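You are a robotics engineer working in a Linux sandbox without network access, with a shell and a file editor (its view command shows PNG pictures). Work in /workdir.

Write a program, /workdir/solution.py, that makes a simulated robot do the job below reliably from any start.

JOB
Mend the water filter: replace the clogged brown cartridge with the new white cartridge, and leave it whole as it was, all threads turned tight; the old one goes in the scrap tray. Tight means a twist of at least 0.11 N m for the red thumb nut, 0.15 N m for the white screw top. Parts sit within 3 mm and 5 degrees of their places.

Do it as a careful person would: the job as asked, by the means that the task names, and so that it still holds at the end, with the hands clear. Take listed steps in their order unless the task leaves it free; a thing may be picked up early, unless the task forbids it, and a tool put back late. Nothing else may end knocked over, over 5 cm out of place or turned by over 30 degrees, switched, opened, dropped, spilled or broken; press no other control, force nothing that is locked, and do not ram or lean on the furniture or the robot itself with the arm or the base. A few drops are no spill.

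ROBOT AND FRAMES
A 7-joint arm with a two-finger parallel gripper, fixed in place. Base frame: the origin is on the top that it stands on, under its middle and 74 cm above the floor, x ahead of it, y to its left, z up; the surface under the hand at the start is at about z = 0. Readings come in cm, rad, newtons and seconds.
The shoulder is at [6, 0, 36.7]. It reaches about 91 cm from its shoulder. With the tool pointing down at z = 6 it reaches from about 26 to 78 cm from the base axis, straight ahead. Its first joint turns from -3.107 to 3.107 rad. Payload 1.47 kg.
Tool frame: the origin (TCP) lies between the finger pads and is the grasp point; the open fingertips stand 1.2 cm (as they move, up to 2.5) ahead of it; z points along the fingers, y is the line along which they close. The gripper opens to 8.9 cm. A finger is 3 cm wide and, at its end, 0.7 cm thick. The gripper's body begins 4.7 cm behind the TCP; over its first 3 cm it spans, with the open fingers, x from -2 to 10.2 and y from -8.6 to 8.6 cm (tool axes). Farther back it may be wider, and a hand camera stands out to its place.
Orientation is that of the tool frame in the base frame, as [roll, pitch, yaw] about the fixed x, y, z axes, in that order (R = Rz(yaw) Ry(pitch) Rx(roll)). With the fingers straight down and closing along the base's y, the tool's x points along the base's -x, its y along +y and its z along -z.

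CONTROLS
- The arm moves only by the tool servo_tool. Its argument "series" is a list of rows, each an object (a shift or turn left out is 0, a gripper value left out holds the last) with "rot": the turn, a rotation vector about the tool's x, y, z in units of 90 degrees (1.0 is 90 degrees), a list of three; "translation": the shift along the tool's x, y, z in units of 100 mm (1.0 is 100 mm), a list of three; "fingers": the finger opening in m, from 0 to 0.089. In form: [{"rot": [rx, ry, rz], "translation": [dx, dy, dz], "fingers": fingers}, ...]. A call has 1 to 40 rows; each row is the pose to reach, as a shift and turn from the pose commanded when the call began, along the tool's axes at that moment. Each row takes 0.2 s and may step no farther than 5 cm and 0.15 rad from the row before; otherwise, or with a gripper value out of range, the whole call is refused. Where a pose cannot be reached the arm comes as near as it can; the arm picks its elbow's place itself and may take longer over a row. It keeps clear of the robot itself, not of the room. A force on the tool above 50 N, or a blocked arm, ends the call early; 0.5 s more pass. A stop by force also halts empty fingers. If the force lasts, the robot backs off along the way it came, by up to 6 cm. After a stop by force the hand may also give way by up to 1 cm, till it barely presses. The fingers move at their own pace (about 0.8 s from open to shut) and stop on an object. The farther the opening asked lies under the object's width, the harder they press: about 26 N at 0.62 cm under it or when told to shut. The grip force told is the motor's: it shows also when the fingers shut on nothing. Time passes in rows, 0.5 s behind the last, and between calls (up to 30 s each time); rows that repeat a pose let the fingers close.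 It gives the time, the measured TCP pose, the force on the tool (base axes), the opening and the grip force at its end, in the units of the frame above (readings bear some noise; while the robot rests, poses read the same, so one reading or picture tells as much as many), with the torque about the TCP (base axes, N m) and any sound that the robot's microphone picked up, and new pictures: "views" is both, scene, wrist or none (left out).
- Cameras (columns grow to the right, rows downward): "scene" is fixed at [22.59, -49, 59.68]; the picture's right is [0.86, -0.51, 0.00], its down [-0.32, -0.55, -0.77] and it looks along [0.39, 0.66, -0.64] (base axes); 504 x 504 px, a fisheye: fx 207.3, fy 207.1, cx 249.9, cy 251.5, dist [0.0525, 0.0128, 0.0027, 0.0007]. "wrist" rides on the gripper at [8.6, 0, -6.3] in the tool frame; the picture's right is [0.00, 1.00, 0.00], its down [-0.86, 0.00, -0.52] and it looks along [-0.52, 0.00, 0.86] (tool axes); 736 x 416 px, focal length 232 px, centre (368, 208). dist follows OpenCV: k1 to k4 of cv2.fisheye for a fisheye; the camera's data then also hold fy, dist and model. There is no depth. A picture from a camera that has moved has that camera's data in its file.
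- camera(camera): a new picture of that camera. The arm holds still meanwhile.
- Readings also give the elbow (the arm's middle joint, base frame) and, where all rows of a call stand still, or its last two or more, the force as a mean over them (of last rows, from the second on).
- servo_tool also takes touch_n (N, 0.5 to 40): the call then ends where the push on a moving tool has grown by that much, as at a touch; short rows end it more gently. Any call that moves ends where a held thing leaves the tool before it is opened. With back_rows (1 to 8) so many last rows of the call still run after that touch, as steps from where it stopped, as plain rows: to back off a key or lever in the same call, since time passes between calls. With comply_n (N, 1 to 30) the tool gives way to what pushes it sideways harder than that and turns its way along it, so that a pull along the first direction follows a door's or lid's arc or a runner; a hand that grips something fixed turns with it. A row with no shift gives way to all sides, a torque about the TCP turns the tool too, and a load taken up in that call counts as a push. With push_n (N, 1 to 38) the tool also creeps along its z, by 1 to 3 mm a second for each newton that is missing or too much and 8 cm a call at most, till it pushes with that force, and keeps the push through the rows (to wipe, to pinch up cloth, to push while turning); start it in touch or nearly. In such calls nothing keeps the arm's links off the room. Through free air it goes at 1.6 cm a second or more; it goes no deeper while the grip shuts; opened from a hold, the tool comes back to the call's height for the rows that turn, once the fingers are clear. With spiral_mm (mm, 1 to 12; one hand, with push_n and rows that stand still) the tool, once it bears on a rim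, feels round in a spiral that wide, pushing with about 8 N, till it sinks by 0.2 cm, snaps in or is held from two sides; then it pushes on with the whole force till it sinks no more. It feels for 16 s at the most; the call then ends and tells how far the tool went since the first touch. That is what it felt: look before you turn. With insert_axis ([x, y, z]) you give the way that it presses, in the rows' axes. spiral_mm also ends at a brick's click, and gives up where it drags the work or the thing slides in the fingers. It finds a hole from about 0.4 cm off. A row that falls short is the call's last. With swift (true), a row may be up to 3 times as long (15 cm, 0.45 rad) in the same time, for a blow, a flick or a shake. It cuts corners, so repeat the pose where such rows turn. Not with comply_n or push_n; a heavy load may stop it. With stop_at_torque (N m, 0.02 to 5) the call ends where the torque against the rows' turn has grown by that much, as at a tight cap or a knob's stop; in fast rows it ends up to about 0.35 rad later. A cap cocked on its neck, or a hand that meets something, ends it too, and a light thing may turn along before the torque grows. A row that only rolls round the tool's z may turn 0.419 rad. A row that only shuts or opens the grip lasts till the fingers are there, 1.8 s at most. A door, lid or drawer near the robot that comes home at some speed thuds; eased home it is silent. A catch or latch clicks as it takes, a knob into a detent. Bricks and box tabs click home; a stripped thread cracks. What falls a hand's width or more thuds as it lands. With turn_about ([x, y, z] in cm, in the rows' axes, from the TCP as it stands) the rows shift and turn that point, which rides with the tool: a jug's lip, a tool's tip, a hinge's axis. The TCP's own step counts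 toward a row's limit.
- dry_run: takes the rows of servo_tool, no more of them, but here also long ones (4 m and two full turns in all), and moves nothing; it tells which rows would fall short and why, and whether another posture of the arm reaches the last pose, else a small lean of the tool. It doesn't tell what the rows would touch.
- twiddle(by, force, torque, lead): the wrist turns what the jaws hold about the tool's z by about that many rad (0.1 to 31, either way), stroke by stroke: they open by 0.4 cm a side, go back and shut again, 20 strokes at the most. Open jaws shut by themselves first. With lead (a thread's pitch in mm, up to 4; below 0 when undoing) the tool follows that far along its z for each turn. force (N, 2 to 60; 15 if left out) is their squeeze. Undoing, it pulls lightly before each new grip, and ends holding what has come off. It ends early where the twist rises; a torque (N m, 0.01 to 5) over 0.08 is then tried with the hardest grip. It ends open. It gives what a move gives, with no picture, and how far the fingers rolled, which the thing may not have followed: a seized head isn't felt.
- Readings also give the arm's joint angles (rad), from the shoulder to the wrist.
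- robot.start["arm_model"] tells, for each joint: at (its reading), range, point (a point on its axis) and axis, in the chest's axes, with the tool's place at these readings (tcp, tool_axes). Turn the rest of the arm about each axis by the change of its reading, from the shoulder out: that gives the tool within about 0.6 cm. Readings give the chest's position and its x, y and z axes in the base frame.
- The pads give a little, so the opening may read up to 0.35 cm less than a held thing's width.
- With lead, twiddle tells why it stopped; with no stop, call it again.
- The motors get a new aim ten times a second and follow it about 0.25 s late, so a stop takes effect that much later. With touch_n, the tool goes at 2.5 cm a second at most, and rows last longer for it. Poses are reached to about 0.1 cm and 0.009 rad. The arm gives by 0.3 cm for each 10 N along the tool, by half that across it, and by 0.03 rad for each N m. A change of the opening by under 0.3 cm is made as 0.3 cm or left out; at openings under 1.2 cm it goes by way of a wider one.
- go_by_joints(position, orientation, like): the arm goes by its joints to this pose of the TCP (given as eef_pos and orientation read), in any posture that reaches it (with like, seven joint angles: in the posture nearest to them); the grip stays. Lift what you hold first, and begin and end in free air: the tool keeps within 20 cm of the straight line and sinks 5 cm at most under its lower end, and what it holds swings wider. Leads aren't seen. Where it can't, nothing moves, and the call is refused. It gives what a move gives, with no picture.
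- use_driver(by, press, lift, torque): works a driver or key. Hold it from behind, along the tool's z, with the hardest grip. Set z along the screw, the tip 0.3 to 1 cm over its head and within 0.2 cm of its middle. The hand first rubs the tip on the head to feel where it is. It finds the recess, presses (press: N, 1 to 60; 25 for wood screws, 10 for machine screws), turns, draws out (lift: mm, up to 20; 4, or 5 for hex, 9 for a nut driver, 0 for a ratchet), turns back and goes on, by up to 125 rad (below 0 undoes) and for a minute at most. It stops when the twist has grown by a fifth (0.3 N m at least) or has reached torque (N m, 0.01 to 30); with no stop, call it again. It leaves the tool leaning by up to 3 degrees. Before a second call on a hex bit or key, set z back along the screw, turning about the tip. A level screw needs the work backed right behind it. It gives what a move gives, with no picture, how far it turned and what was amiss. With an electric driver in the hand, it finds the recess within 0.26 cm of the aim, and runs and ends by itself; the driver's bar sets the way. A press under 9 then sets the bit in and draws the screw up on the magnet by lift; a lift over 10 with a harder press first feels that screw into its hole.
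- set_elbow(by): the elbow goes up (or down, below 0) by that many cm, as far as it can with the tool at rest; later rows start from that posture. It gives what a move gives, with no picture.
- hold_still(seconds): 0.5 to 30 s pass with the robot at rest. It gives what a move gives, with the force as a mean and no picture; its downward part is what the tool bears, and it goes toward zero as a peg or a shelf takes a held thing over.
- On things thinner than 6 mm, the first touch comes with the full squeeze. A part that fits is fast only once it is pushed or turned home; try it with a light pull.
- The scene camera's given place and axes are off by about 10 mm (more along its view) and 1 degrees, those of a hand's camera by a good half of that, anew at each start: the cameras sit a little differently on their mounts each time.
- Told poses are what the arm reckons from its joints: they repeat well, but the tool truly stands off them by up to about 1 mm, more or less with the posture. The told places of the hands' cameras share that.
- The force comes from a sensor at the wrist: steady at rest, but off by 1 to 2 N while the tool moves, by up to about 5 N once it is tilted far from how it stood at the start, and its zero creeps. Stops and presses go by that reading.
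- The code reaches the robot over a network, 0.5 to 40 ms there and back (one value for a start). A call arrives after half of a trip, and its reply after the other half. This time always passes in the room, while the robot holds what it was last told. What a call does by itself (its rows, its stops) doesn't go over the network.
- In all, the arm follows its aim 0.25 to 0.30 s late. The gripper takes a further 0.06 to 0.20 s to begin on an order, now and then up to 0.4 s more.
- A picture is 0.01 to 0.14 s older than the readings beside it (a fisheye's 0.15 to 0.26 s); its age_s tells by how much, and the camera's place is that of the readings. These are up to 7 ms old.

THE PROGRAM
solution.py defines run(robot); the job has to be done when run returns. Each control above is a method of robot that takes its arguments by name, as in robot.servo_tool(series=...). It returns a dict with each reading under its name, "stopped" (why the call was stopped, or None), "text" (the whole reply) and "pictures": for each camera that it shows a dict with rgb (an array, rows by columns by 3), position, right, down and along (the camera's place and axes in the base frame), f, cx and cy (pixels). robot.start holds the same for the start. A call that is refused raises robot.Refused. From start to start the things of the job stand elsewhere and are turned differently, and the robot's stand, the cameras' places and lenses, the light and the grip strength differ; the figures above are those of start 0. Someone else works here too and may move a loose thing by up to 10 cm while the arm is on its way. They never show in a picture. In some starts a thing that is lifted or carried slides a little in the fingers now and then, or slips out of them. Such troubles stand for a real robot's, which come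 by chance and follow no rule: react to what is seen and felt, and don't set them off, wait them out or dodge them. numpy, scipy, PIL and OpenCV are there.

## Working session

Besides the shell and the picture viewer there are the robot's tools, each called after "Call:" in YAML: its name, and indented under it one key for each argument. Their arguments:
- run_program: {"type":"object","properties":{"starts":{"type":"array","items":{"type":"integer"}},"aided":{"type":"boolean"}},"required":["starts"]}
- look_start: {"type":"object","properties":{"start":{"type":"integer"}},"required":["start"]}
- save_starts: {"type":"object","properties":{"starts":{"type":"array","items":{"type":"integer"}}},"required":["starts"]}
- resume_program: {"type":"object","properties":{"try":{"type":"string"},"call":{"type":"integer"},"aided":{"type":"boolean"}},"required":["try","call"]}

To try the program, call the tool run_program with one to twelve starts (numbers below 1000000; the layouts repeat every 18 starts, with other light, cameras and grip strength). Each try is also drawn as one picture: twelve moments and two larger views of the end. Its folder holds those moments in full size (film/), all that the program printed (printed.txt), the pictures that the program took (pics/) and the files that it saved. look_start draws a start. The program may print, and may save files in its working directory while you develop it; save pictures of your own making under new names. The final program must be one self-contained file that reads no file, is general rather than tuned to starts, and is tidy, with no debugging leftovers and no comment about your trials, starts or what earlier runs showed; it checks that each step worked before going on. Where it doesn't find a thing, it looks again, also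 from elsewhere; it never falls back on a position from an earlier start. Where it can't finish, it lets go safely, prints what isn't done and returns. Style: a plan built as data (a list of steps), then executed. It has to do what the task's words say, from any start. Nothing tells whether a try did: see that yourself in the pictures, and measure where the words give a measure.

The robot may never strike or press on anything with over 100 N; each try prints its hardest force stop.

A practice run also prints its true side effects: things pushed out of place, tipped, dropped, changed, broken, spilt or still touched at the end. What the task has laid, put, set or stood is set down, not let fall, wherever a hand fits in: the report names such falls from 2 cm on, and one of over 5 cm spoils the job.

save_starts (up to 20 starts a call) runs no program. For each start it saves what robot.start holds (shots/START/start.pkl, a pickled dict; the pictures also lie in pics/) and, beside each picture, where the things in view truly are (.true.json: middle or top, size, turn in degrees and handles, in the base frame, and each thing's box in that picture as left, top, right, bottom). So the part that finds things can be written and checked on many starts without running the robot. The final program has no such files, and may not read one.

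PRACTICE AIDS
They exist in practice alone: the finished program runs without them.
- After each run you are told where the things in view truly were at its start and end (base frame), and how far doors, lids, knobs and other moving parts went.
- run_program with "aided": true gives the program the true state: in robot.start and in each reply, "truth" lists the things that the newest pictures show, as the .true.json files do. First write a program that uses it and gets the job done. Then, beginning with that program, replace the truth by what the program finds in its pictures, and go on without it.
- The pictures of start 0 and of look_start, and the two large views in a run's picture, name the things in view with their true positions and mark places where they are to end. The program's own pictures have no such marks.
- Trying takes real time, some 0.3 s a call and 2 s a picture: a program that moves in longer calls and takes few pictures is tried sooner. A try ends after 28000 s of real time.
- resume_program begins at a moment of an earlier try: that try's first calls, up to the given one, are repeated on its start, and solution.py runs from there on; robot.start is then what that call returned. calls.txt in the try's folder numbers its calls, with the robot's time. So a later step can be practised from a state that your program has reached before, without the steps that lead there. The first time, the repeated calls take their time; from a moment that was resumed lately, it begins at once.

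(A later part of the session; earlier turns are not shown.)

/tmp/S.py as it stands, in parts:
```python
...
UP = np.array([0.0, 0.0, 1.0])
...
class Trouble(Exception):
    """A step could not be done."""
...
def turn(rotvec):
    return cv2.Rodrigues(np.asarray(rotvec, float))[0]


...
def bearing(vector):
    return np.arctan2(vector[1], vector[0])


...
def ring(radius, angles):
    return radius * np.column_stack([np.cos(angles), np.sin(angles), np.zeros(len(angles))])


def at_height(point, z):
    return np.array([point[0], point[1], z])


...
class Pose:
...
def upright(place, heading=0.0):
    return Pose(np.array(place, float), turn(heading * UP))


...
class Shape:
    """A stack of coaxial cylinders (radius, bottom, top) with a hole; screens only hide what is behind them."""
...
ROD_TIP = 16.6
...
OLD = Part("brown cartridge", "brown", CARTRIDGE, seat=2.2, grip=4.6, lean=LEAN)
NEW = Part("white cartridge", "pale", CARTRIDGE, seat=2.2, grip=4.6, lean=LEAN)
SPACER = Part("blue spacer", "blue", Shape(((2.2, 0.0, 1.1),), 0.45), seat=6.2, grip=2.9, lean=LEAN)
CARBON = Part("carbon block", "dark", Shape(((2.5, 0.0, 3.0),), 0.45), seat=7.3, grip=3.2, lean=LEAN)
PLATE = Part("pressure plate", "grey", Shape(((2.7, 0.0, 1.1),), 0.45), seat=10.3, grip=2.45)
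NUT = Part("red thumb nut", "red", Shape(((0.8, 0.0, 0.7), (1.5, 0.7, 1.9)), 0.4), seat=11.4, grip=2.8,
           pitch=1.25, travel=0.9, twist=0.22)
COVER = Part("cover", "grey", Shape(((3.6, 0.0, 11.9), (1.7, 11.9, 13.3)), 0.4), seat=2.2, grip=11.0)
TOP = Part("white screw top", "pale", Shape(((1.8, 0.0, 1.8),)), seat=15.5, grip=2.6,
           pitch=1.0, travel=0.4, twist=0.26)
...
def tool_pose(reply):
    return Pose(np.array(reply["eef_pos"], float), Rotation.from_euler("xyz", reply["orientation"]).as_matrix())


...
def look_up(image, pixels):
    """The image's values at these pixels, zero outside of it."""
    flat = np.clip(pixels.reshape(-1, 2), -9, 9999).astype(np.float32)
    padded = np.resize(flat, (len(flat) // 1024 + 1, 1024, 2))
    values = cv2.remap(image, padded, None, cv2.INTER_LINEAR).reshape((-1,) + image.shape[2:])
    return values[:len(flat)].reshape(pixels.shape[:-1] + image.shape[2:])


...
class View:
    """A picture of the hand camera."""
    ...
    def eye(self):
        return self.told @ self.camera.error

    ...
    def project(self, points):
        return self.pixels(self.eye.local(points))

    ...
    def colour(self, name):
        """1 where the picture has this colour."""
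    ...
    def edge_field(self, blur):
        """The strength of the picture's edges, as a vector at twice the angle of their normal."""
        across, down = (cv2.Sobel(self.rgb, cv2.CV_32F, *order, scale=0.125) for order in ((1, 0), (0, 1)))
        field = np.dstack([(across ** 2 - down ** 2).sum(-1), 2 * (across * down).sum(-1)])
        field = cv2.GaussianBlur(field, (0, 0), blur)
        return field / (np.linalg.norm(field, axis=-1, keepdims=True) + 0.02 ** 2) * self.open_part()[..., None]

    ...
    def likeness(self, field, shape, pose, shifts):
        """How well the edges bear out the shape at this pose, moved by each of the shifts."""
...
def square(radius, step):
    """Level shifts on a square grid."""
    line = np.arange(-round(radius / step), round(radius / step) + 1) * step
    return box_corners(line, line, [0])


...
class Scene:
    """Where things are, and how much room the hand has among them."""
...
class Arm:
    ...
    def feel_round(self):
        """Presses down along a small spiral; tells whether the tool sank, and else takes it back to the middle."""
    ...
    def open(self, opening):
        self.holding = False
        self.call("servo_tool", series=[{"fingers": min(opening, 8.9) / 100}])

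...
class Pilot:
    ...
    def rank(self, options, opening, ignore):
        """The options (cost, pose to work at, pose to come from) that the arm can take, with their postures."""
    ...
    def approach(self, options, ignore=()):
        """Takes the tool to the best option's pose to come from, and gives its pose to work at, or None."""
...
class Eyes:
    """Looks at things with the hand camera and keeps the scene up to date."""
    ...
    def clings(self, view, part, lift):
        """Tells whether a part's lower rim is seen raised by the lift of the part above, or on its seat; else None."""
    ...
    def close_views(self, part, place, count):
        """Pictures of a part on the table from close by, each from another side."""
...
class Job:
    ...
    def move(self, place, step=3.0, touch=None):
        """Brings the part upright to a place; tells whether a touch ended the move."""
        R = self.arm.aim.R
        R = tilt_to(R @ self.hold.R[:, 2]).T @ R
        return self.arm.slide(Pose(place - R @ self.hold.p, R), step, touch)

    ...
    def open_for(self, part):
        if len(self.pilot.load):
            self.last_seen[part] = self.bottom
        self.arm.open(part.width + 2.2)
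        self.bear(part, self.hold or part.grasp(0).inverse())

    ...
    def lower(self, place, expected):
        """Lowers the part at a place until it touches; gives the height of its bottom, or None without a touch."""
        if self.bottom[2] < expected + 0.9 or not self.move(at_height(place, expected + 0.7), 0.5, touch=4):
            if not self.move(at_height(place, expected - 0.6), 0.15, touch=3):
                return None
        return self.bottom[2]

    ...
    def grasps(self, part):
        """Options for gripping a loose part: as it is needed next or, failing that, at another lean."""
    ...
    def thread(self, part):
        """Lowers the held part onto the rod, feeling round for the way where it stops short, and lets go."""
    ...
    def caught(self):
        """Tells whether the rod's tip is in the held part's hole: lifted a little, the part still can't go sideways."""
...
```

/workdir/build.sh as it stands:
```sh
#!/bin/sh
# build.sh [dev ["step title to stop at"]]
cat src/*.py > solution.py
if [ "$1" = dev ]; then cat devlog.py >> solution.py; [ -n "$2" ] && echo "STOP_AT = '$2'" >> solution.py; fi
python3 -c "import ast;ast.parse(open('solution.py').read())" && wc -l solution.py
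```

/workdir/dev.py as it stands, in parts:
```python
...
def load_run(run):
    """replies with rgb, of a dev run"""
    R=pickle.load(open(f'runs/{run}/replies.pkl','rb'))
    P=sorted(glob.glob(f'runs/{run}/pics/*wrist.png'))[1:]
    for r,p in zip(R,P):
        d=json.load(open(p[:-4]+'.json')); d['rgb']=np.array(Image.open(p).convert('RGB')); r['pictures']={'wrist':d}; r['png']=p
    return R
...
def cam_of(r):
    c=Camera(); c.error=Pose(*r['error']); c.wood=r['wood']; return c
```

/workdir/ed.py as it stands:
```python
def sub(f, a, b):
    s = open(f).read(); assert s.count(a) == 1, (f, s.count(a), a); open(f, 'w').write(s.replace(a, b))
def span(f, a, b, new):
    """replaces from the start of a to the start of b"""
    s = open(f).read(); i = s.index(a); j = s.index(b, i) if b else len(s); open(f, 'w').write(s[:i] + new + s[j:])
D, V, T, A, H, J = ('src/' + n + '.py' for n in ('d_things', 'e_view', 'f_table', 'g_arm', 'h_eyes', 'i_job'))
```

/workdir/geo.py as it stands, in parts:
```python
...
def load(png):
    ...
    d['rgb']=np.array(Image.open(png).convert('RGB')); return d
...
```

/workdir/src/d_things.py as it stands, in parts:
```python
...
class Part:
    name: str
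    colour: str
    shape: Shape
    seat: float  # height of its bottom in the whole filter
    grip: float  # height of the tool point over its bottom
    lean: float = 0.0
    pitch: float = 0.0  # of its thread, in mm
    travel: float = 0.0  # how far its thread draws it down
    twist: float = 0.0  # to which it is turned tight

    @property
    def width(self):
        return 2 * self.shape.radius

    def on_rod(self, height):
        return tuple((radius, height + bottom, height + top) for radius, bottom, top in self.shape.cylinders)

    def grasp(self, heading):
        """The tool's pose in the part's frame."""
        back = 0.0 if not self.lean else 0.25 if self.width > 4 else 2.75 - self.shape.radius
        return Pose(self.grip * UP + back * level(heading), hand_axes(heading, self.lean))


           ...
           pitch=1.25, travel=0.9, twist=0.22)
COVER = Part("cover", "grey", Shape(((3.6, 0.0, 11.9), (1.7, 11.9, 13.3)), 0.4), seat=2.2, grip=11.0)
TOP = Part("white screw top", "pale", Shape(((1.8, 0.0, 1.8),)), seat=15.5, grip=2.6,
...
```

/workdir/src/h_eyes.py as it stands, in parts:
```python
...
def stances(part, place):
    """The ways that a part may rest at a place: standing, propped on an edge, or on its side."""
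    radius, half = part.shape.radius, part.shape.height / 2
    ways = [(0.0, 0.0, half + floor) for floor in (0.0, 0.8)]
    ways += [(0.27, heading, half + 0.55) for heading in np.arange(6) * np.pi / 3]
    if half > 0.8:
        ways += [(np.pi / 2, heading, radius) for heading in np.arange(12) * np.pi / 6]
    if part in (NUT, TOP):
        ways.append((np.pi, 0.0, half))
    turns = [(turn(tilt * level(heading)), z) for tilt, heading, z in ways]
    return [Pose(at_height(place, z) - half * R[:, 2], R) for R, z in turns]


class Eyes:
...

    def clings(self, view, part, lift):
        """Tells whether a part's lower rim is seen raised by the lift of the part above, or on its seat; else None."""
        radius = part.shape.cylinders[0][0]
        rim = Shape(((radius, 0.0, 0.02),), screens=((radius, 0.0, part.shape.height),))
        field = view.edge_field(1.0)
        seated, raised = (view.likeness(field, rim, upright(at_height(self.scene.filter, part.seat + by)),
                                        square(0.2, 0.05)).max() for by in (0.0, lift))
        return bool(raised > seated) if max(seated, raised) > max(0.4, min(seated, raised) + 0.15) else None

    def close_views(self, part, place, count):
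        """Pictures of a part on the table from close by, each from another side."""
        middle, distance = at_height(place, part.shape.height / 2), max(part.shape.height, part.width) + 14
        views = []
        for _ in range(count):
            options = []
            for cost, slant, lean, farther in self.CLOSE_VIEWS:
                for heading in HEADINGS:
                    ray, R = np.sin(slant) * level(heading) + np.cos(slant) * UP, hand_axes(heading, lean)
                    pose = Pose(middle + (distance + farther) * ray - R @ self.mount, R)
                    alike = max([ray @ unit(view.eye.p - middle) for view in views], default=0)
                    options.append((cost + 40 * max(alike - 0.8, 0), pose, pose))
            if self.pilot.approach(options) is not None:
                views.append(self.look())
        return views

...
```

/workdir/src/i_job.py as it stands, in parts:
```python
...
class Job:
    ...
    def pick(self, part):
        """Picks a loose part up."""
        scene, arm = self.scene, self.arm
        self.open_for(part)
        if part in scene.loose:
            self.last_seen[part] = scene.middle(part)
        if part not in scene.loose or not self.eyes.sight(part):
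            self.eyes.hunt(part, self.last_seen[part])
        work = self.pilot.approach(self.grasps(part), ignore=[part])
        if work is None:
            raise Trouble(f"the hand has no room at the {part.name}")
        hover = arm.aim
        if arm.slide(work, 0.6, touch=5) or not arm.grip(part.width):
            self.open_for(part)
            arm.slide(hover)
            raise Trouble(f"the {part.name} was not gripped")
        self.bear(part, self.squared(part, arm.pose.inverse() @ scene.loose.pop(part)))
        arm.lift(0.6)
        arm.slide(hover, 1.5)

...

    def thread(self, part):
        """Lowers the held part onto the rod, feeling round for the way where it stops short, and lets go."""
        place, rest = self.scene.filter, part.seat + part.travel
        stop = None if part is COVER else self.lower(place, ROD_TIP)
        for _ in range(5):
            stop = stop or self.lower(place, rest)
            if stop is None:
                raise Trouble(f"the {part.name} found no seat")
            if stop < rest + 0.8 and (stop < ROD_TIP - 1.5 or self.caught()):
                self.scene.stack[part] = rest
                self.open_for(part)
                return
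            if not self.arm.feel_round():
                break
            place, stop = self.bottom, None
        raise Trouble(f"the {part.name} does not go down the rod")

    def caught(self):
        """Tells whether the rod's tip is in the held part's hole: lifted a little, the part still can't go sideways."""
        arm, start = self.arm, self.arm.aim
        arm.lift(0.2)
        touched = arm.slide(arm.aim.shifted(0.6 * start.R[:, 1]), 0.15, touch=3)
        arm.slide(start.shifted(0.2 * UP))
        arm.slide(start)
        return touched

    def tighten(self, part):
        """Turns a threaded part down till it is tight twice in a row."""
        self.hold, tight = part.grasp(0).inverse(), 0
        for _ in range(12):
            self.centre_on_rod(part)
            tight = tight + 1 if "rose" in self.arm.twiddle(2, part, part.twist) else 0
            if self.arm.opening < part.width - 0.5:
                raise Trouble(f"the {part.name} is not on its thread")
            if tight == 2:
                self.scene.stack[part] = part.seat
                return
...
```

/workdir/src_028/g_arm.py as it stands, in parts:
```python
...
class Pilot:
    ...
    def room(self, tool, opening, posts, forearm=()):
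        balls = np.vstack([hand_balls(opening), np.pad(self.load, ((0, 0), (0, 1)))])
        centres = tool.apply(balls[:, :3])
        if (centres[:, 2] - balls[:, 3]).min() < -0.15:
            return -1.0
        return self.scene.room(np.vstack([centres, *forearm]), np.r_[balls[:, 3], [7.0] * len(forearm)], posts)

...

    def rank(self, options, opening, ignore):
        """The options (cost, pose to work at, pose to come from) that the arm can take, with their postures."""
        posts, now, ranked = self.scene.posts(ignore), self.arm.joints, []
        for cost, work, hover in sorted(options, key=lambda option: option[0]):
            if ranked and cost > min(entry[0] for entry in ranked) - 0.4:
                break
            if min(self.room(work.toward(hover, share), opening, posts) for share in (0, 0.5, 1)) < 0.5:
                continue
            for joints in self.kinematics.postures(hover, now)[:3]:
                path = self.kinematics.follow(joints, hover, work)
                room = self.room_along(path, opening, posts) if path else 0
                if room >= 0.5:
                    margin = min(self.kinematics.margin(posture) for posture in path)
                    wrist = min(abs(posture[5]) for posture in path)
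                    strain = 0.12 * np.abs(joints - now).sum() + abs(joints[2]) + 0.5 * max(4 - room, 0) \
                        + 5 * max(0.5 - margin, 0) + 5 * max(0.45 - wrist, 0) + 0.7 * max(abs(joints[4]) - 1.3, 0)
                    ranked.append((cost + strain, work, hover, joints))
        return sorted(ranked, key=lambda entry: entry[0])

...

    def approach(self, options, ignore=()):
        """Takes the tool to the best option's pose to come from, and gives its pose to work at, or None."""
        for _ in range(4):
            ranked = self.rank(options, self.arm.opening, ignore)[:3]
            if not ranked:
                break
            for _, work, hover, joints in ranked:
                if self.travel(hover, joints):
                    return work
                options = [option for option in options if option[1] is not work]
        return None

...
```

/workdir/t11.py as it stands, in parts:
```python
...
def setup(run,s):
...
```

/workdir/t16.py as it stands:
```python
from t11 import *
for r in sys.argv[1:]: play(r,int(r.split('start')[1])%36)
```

```bash
cd /workdir && cat > t20.py <<'E'
from dev import *
import re
P={p.name:p for p in (OLD,NEW,SPACER,CARBON,PLATE,NUT,COVER,TOP)}
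if not os.path.exists('cling.pkl'):
    D=[]
    for run in sorted(os.listdir('runs')):
        if not run.startswith(('027','028','032')): continue
        R=load_run(run); pic=None; base=None
        for l in open(f'runs/{run}/log.txt'):
            m=re.match(r'   #\d+ pic(\d+)',l)
            if m: pic=int(m[1])
            m=re.match(r' find_base \[\s*(\S+)\s+(\S+)',l)
            if m and tool_pose(R[pic-1]).R[2,2]<-0.95: base=np.array([float(m[1]),float(m[2]),0])
            m=re.match(r' clings (\w+ \w+) (\w+) lift=(\S+) true up=(\S+)',l)
            if m: D.append((run,pic,m[1],m[2],float(m[3]),float(m[4])>0.5,base,R[pic-1]))
    pickle.dump(D,open('cling.pkl','wb'))
D=pickle.load(open('cling.pkl','rb'))
if __name__=='__main__':
  res={}
  for run,pic,name,said,lift,up,base,r in D:
    part=P[name]; v=View(r,cam_of(r))
    side=bearing(v.eye.p-base)
    pts=np.vstack([base+ring(part.shape.radius,side+np.linspace(-.5,.5,9))+(part.seat+z)*UP for z in (0.45,0.6,0.75,0.9)])
    px=v.project(pts)
    res.setdefault((name,up),[]).append([look_up(v.colour(c),px).mean() for c in (part.colour,'blue','brown','pale','dark')])
  for k,L in sorted(res.items()): print(k,len(L),*[f"{c}{np.percentile(np.array(L)[:,i],[0,5,50,95,100]).round(2)}" for i,c in enumerate(('own','blue','brown','pale','dark'))],sep='\n    ')
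E
python3 t20.py
```

```text
('blue spacer', False)
    71
    own[0.59 0.88 1.   1.   1.  ]
    blue[0.59 0.88 1.   1.   1.  ]
    brown[0. 0. 0. 0. 0.]
    pale[0. 0. 0. 0. 0.]
    dark[0. 0. 0. 0. 0.]
('brown cartridge', False)
    29
    own[0.   0.   0.99 1.   1.  ]
    blue[0. 0. 0. 0. 0.]
    brown[0.   0.   0.99 1.   1.  ]
    pale[0. 0. 0. 0. 0.]
    dark[0.   0.   0.01 0.7  0.75]
('brown cartridge', True)
    12
    own[0. 0. 0. 0. 0.]
    blue[0.   0.   0.   0.02 0.04]
    brown[0. 0. 0. 0. 0.]
    pale[0.   0.03 0.33 0.75 0.81]
    dark[0.66 0.73 1.   1.   1.  ]
('carbon block', False)
    30
    own[0.56 0.76 1.   1.   1.  ]
    blue[0.   0.   0.01 0.69 1.  ]
    brown[0. 0. 0. 0. 0.]
    pale[0.   0.   0.   0.22 0.6 ]
    dark[0.56 0.76 1.   1.   1.  ]
('carbon block', True)
    79
    own[0.   0.   0.   0.04 0.18]
    blue[0.41 0.62 1.   1.   1.  ]
    brown[0. 0. 0. 0. 0.]
    pale[0. 0. 0. 0. 0.]
    dark[0.   0.   0.   0.04 0.18]
('pressure plate', False)
    30
    own[0.   0.   0.53 1.   1.  ]
    blue[0. 0. 0. 0. 0.]
    brown[0. 0. 0. 0. 0.]
    pale[0.   0.   0.16 1.   1.  ]
    dark[0.   0.   0.94 1.   1.  ]
```

```bash
cd /workdir && cat > t21.py <<'E'
from t20 import *
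res={}
for run,pic,name,said,lift,up,base,r in D:
    part=P[name]; v=View(r,cam_of(r))
    side=bearing(v.eye.p-base)
    pts=np.vstack([base+ring(part.shape.radius,side+np.linspace(-.5,.5,9))+(part.seat+z)*UP for z in (0.45,0.6,0.75,0.9)])
    own=look_up(v.colour(part.colour),v.project(pts)).mean()
    radius = part.shape.cylinders[0][0]
    rim = Shape(((radius, 0.0, 0.02),), screens=((radius, 0.0, part.shape.height),))
    field = v.edge_field(1.0)
    seated, raised = (v.likeness(field, rim, upright(at_height(base, part.seat + by)), square(0.2, 0.05)).max() for by in (0.0, lift))
    rgb=look_up(v.rgb,v.project(pts)).mean(0)
    if own<0.4: res.setdefault((name,up),[]).append((round(float(seated),2),round(float(raised),2),tuple((rgb*255).round().astype(int).tolist())))
for k,L in sorted(res.items()): print(k,len(L),sorted(L,reverse=k[1])[:14])
E
python3 t21.py
```

```text
('brown cartridge', False) 9 [(0.55, 0.15, (1, 1, 1)), (0.67, 0.11, (3, 2, 1)), (0.67, 0.18, (5, 2, 2)), (0.7, 0.18, (2, 2, 2)), (0.71, 0.13, (2, 2, 2)), (0.71, 0.15, (3, 2, 1)), (0.84, 0.15, (5, 3, 2)), (0.89, 0.15, (3, 2, 2)), (0.97, 0.17, (40, 29, 25))]
('brown cartridge', True) 12 [(0.35, 0.83, (55, 59, 63)), (0.33, 0.81, (84, 97, 109)), (0.31, 0.88, (76, 86, 95)), (0.3, 0.8, (61, 67, 70)), (0.28, 0.85, (76, 89, 100)), (0.27, 0.88, (97, 116, 129)), (0.27, 0.85, (71, 86, 100)), (0.26, 0.87, (56, 64, 65)), (0.26, 0.82, (71, 84, 93)), (0.24, 0.9, (88, 101, 108)), (0.24, 0.86, (71, 78, 86)), (0.12, 0.96, (92, 100, 105))]
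('carbon block', True) 79 [(0.76, 0.71, (23, 66, 147)), (0.76, 0.7, (28, 74, 159)), (0.76, 0.66, (39, 78, 159)), (0.74, 0.69, (26, 73, 158)), (0.74, 0.66, (40, 79, 157)), (0.73, 0.72, (25, 69, 152)), (0.73, 0.7, (33, 92, 193)), (0.72, 0.68, (28, 69, 155)), (0.71, 0.7, (36, 90, 177)), (0.71, 0.69, (31, 86, 184)), (0.71, 0.65, (32, 89, 187)), (0.7, 0.71, (26, 68, 162)), (0.7, 0.69, (32, 92, 193)), (0.7, 0.67, (30, 85, 181))]
('pressure plate', False) 14 [(0.71, 0.15, (29, 28, 28)), (0.74, 0.28, (30, 34, 35)), (0.75, 0.21, (50, 57, 61)), (0.75, 0.23, (32, 37, 38)), (0.76, 0.22, (37, 38, 38)), (0.76, 0.22, (37, 41, 43)), (0.77, 0.25, (34, 36, 37)), (0.8, 0.21, (27, 29, 30)), (0.8, 0.23, (58, 60, 60)), (0.8, 0.27, (55, 55, 54)), (0.81, 0.25, (40, 44, 46)), (0.81, 0.29, (51, 53, 55)), (0.82, 0.25, (45, 41, 37)), (0.87, 0.28, (53, 53, 52))]
```

```bash
cd /workdir && cat > /tmp/e.py <<'E'
from ed import *
span(H, '    def clings(', '    def close_views(', '''    def clings(self, view, part, lift):
        """Tells whether a part has come up with the lift of the one above it, or is seen on its seat; else None."""
        radius, seat = part.shape.cylinders[0][0], at_height(self.scene.filter, part.seat)
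        front = seat + ring(radius, bearing(view.eye.p - seat) + np.linspace(-0.5, 0.5, 9))
        if look_up(view.colour(part.colour), view.project(np.vstack([front + z * UP for z in (0.45, 0.7, 0.9)]))).mean() > 0.4:
            return False
        rim = Shape(((radius, 0.0, 0.02),), screens=((radius, 0.0, part.shape.height),))
        field = view.edge_field(1.0)
        seated, raised = (view.likeness(field, rim, upright(seat + by * UP), square(0.2, 0.05)).max() for by in (0.0, lift))
        return True if raised > 0.42 else False if seated > raised + 0.3 else None

''')
# threading
sub(D, '''    lean: float = 0.0
''', '''    lean: float = 0.0
    mouth: float = 0.0  # height over its bottom at which the rod enters its hole
''')
sub(D, 'seat=2.2, grip=11.0)', 'seat=2.2, grip=11.0, mouth=11.6)')
span(J, '    def thread(self, part):', '    def caught(', '''    def thread(self, part):
        """Lowers the held part onto the rod, feeling for the way where it stops short, and lets go."""
        place, rest = self.scene.filter, part.seat + part.travel
        stop = self.lower(place, ROD_TIP - part.mouth)
        for _ in range(5):
            stop = stop or self.lower(place, rest)
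            if stop is None:
                raise Trouble(f"the {part.name} found no seat")
            if self.caught() if part is TOP else stop < rest + 0.3:
                self.scene.stack[part] = rest
                self.open_for(part)
                return
            if part is not TOP:
                place, stop = self.feel_way(part, place, stop, rest)
            elif self.arm.feel_round():
                place, stop = self.bottom, None
            else:
                break
        raise Trouble(f"the {part.name} does not go down the rod")

    def feel_way(self, part, middle, block, rest):
        """Tries places around till the part passes a block; gives the place that did and the height of a new stop."""
        on_tip = block + part.mouth > ROD_TIP - 0.4
        rings = ((0.17, 6), (0.33, 10), (0.5, 14)) if on_tip else ((0.1, 6), (0.2, 8), (0.3, 10))
        for shift in np.vstack([ring(radius, np.arange(count) * 2 * np.pi / count) for radius, count in rings]):
            self.arm.lift(0.4)
            if not self.move(at_height(middle + shift, block + 0.3), 0.15, touch=6):
                stop = self.lower(middle + shift, block - 0.1)
                if stop is None or stop < max(block - 0.35, rest + 0.3):
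                    return middle + shift, stop
        self.move(at_height(middle, block + 0.1))
        if block > rest + 0.8 or part is COVER:
            raise Trouble(f"the {part.name} finds no way down the rod")
        return middle, rest  # it is on its seat, and has slid in the fingers

''')
E
PYTHONPATH=. python3 /tmp/e.py; cat > t21.py <<'E'
from t20 import *
from collections import Counter
class E: pass
C=Counter(); L=[]
for run,pic,name,said,lift,up,base,r in D:
    part=P[name]; v=View(r,cam_of(r)); e=E(); e.scene=Scene(); e.scene.filter=base
    C[name,up,Eyes.clings(e,v,part,lift)]+=1
    if up and part is CARBON:
        rim = Shape(((2.5, 0.0, 0.02),), screens=((2.5, 0.0, 3),)); field = v.edge_field(1.0)
        L.append([v.likeness(field, rim, upright(at_height(base, part.seat + by)), square(0.2, 0.05)).max() for by in (0.0, lift)])
print(*sorted(C.items(),key=str),sep='\n'); L=np.array(L); print(np.sort(L[:,1])[:5],np.sort(L[:,0]-L[:,1])[-5:])
E
python3 t21.py
```

```text
(('blue spacer', False, False), 71)
(('brown cartridge', False, False), 29)
(('brown cartridge', True, True), 12)
(('carbon block', False, False), 30)
(('carbon block', True, True), 79)
(('pressure plate', False, False), 30)
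[0.48  0.565 0.58  0.589 0.59 ] [0.068 0.078 0.087 0.102 0.183]
```

```bash
cd /workdir && cat > /tmp/e.py <<'E'
from ed import *
sub(A, 'def rank(self, options, opening, ignore):', 'def rank(self, options, opening, ignore, least=0.5):')
sub(A, 'for share in (0, 0.5, 1)) < 0.5:', 'for share in (0, 0.5, 1)) < least:')
sub(A, '''posts) if path else 0
                if room >= 0.5:''', '''posts) if path else -np.inf
                if room >= least:''')
sub(A, 'def approach(self, options, ignore=()):', 'def approach(self, options, ignore=(), least=0.5):')
sub(A, 'self.rank(options, self.arm.opening, ignore)[:3]', 'self.rank(options, self.arm.opening, ignore, least)[:3]')
sub(A, '            return -1.0\n', '            return -np.inf\n')
sub(J, '''        work = self.pilot.approach(self.grasps(part), ignore=[part])
''', '''        grasps = self.grasps(part)
        work = self.pilot.approach(grasps, [part]) or self.pilot.approach(grasps, [part], least=-0.8)
''')
sub(H, '    if part in (NUT, TOP):\n', '    if part is NUT:\n')
E
PYTHONPATH=. python3 /tmp/e.py; cat t11.py; grep -n "room_along\|\.room(" src/*.py | cut -c1-170
```

```text
# whole job, kinematically, with vision stubbed
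from t10 import *
def setup(run,s):
    R=load_run(run); n=[i for i,r in enumerate(R) if r['step']=='survey the table']
    R=[R[i] for i in n]; cam=cam_of(R[-1]); views=[View(r,cam) for r in R]
    job=Job(Kin(s)); sc=job.scene; T={t['name']:t for r in R for t in r['truth']}
    sc.filter=at_height(T['water filter base']['centre'],0); sc.tray=at_height(T['scrap tray']['centre'],0)
    c=np.array(T['new white cartridge']['centre']); tilt=np.radians(T['new white cartridge']['tilt'])
    away=unit(at_height(c-T['cartridge board']['centre'],0)) if 'cartridge board' in T else level(0)
    Rr=turn(tilt*np.cross(UP,away)); sc.loose[NEW]=Pose(c-2*Rr[:,2],Rr)
    sc.chart(views); job.pilot.rise(42)
    arm,eyes=job.arm,job.eyes
    def grip(w): arm.call('servo_tool',series=[{'fingers':w/100}]); arm.robot.r['gripper_force']=20; arm.holding=True; return True
    def twiddle(turns,part,torque):
        if turns<0: grip(part.width); return 'come off'
        return 'rose'
    def lower(place,exp):
        job.move(at_height(place,exp)); return None if exp==ROD_TIP else exp
    arm.grip=grip; arm.twiddle=twiddle; job.lower=lower
    eyes.find_base=lambda *a,**k:sc.filter; eyes.clings=lambda *a:False; eyes.survey=lambda:None; eyes.sight_tray=lambda *a:True; eyes.height_on_rod=lambda *a:None
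    eyes.find_hold=lambda v,p,h:h; eyes.sight=lambda part: bool(eyes.close_views(part,sc.middle(part),1))
    class V: 
        def __init__(s): s.tool=arm.pose; s.eye=arm.pose@MT; s.in_the_way=[]
    eyes.look=V
    return job,views
def play(run,s,show=True):
    job,views=setup(run,s); t0=time.time(); out=[]; parks={}
    for title,step,part in PLAN:
        try: step(job,part)
        except Trouble as t: out.append(f'!! {title}: {t}'); break
        if step is Job.set_aside: parks[part.name.split()[-1]]=tuple(int(x) for x in job.scene.middle(part)[:2])
    print(s,job.scene.filter[:2],parks,out,round(time.time()-t0))
    return job,views
if __name__=='__main__':
    for run in sys.argv[1:]: play(run,int(run.split('start')[1]))
src/g_arm.py:122:        return self.scene.room(np.vstack([centres, *forearm]), np.r_[balls[:, 3], [7.0] * len(forearm)], posts)
src/g_arm.py:124:    def room_along(self, path, opening, posts):
src/g_arm.py:128:            rooms.append(self.room(tool, opening, posts, [points[4] - back * axes[4] for back in (8, 16)]))
src/g_arm.py:137:            if min(self.room(work.toward(hover, share), opening, posts) for share in (0, 0.5, 1)) < least:
src/g_arm.py:141:                room = self.room_along(path, opening, posts) if path else -np.inf
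src/g_arm.py:154:        least = min(self.room_along([joints], self.arm.opening, posts) - 0.2, 0.3)
src/g_arm.py:161:                if path is None or self.room_along(path[-1:], self.arm.opening, posts) < least:
src/g_arm.py:172:        least = np.clip(self.room_along([arm.joints, joints], arm.opening, posts) - 0.2, 0.5, 1.5)
src/g_arm.py:180:                    and self.room_along(path, arm.opening, posts) >= least:
src/g_arm.py:224:        return path is not None and self.room_along(path, self.arm.opening, self.scene.posts(["rod"])) > 0.3
```

```bash
cd /workdir && python3 - <<'E'
from ed import *
sub(A, '            return -np.inf\n', '            return -1.0\n')
sub('t11.py', "return None if exp==ROD_TIP else exp", "return None if exp in (ROD_TIP,ROD_TIP-COVER.mouth) else exp")
sub('t11.py', "arm.grip=grip;", "job.caught=lambda:True; arm.grip=grip;")
E
cat > t22.py <<'E'
from t11 import *
for xy in ((41.4,-29.6),(42,-35),(27,-33),(34,-31.5),(25,-45),(40,-50),(21.4,-65.1),(18,-60)):
  for part,lying in ((TOP,0),(CARBON,0),(CARBON,1),(PLATE,0)):
    job,views=setup('032_start74',74%36); sc=job.scene
    sc.loose[part]=upright([*xy,0]) if not lying else Pose(np.array([*xy,2.5]),turn([np.pi/2,0,0]))
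    job.arm.open(part.width+2.2)
    g=job.grasps(part)
    print(xy,part.name,lying,[[(round(c,1),round(np.degrees(np.arccos(-w.R[2,2])))) for c,w,_,_ in job.pilot.rank(g,part.width+2.2,[part],l)[:1]] for l in (0.5,-0.8)])
E
time python3 t22.py
```

```text
(41.4, -29.6) white screw top 0 [[], [(np.float64(11.0), 23)]]
(41.4, -29.6) carbon block 0 [[], [(np.float64(3.5), 38)]]
(41.4, -29.6) carbon block 1 [[], []]
(41.4, -29.6) pressure plate 0 [[], [(np.float64(10.8), 23)]]
(42, -35) white screw top 0 [[], [(np.float64(11.6), 23)]]
(42, -35) carbon block 0 [[], []]
(42, -35) carbon block 1 [[], []]
(42, -35) pressure plate 0 [[], []]
(27, -33) white screw top 0 [[], [(np.float64(4.2), 0)]]
(27, -33) carbon block 0 [[(np.float64(5.1), 38)], [(np.float64(2.7), 38)]]
(27, -33) carbon block 1 [[], [(np.float64(3.6), 52)]]
(27, -33) pressure plate 0 [[], [(np.float64(4.2), 0)]]
(34, -31.5) white screw top 0 [[], [(np.float64(3.9), 0)]]
(34, -31.5) carbon block 0 [[], [(np.float64(3.5), 38)]]
(34, -31.5) carbon block 1 [[], [(np.float64(3.4), 52)]]
(34, -31.5) pressure plate 0 [[], [(np.float64(3.9), 0)]]
(25, -45) white screw top 0 [[], [(np.float64(3.2), 0)]]
(25, -45) carbon block 0 [[], [(np.float64(2.3), 38)]]
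(25, -45) carbon block 1 [[], []]
(25, -45) pressure plate 0 [[], [(np.float64(3.2), 0)]]
(40, -50) white screw top 0 [[], [(np.float64(2.9), 0)]]
(40, -50) carbon block 0 [[], [(np.float64(2.8), 38)]]
(40, -50) carbon block 1 [[], []]
(40, -50) pressure plate 0 [[], [(np.float64(3.0), 0)]]
(21.4, -65.1) white screw top 0 [[], []]
(21.4, -65.1) carbon block 0 [[], [(np.float64(9.9), 0)]]
(21.4, -65.1) carbon block 1 [[], []]
(21.4, -65.1) pressure plate 0 [[], []]
(18, -60) white screw top 0 [[], []]
(18, -60) carbon block 0 [[], [(np.float64(9.8), 0)]]
(18, -60) carbon block 1 [[], []]
(18, -60) pressure plate 0 [[], []]
real	1m20.382s
user	1m12.616s
sys	0m3.288s
```

```bash
cd /workdir && python3 - <<'E'
from ed import *
sub(J, 'self.pilot.approach(grasps, [part], least=-0.8)', 'self.pilot.approach(grasps, [part, "tray"], least=-0.8)')
E
./build.sh dev && python3 t16.py 032_start74
```

```text
1609 solution.py
2 [ 34.  -40.7] {'top': (18, -49), 'cover': (2, -45), 'nut': (36, -59), 'plate': (16, -39), 'block': (20, -29), 'spacer': (34, -23)} [] 25
```

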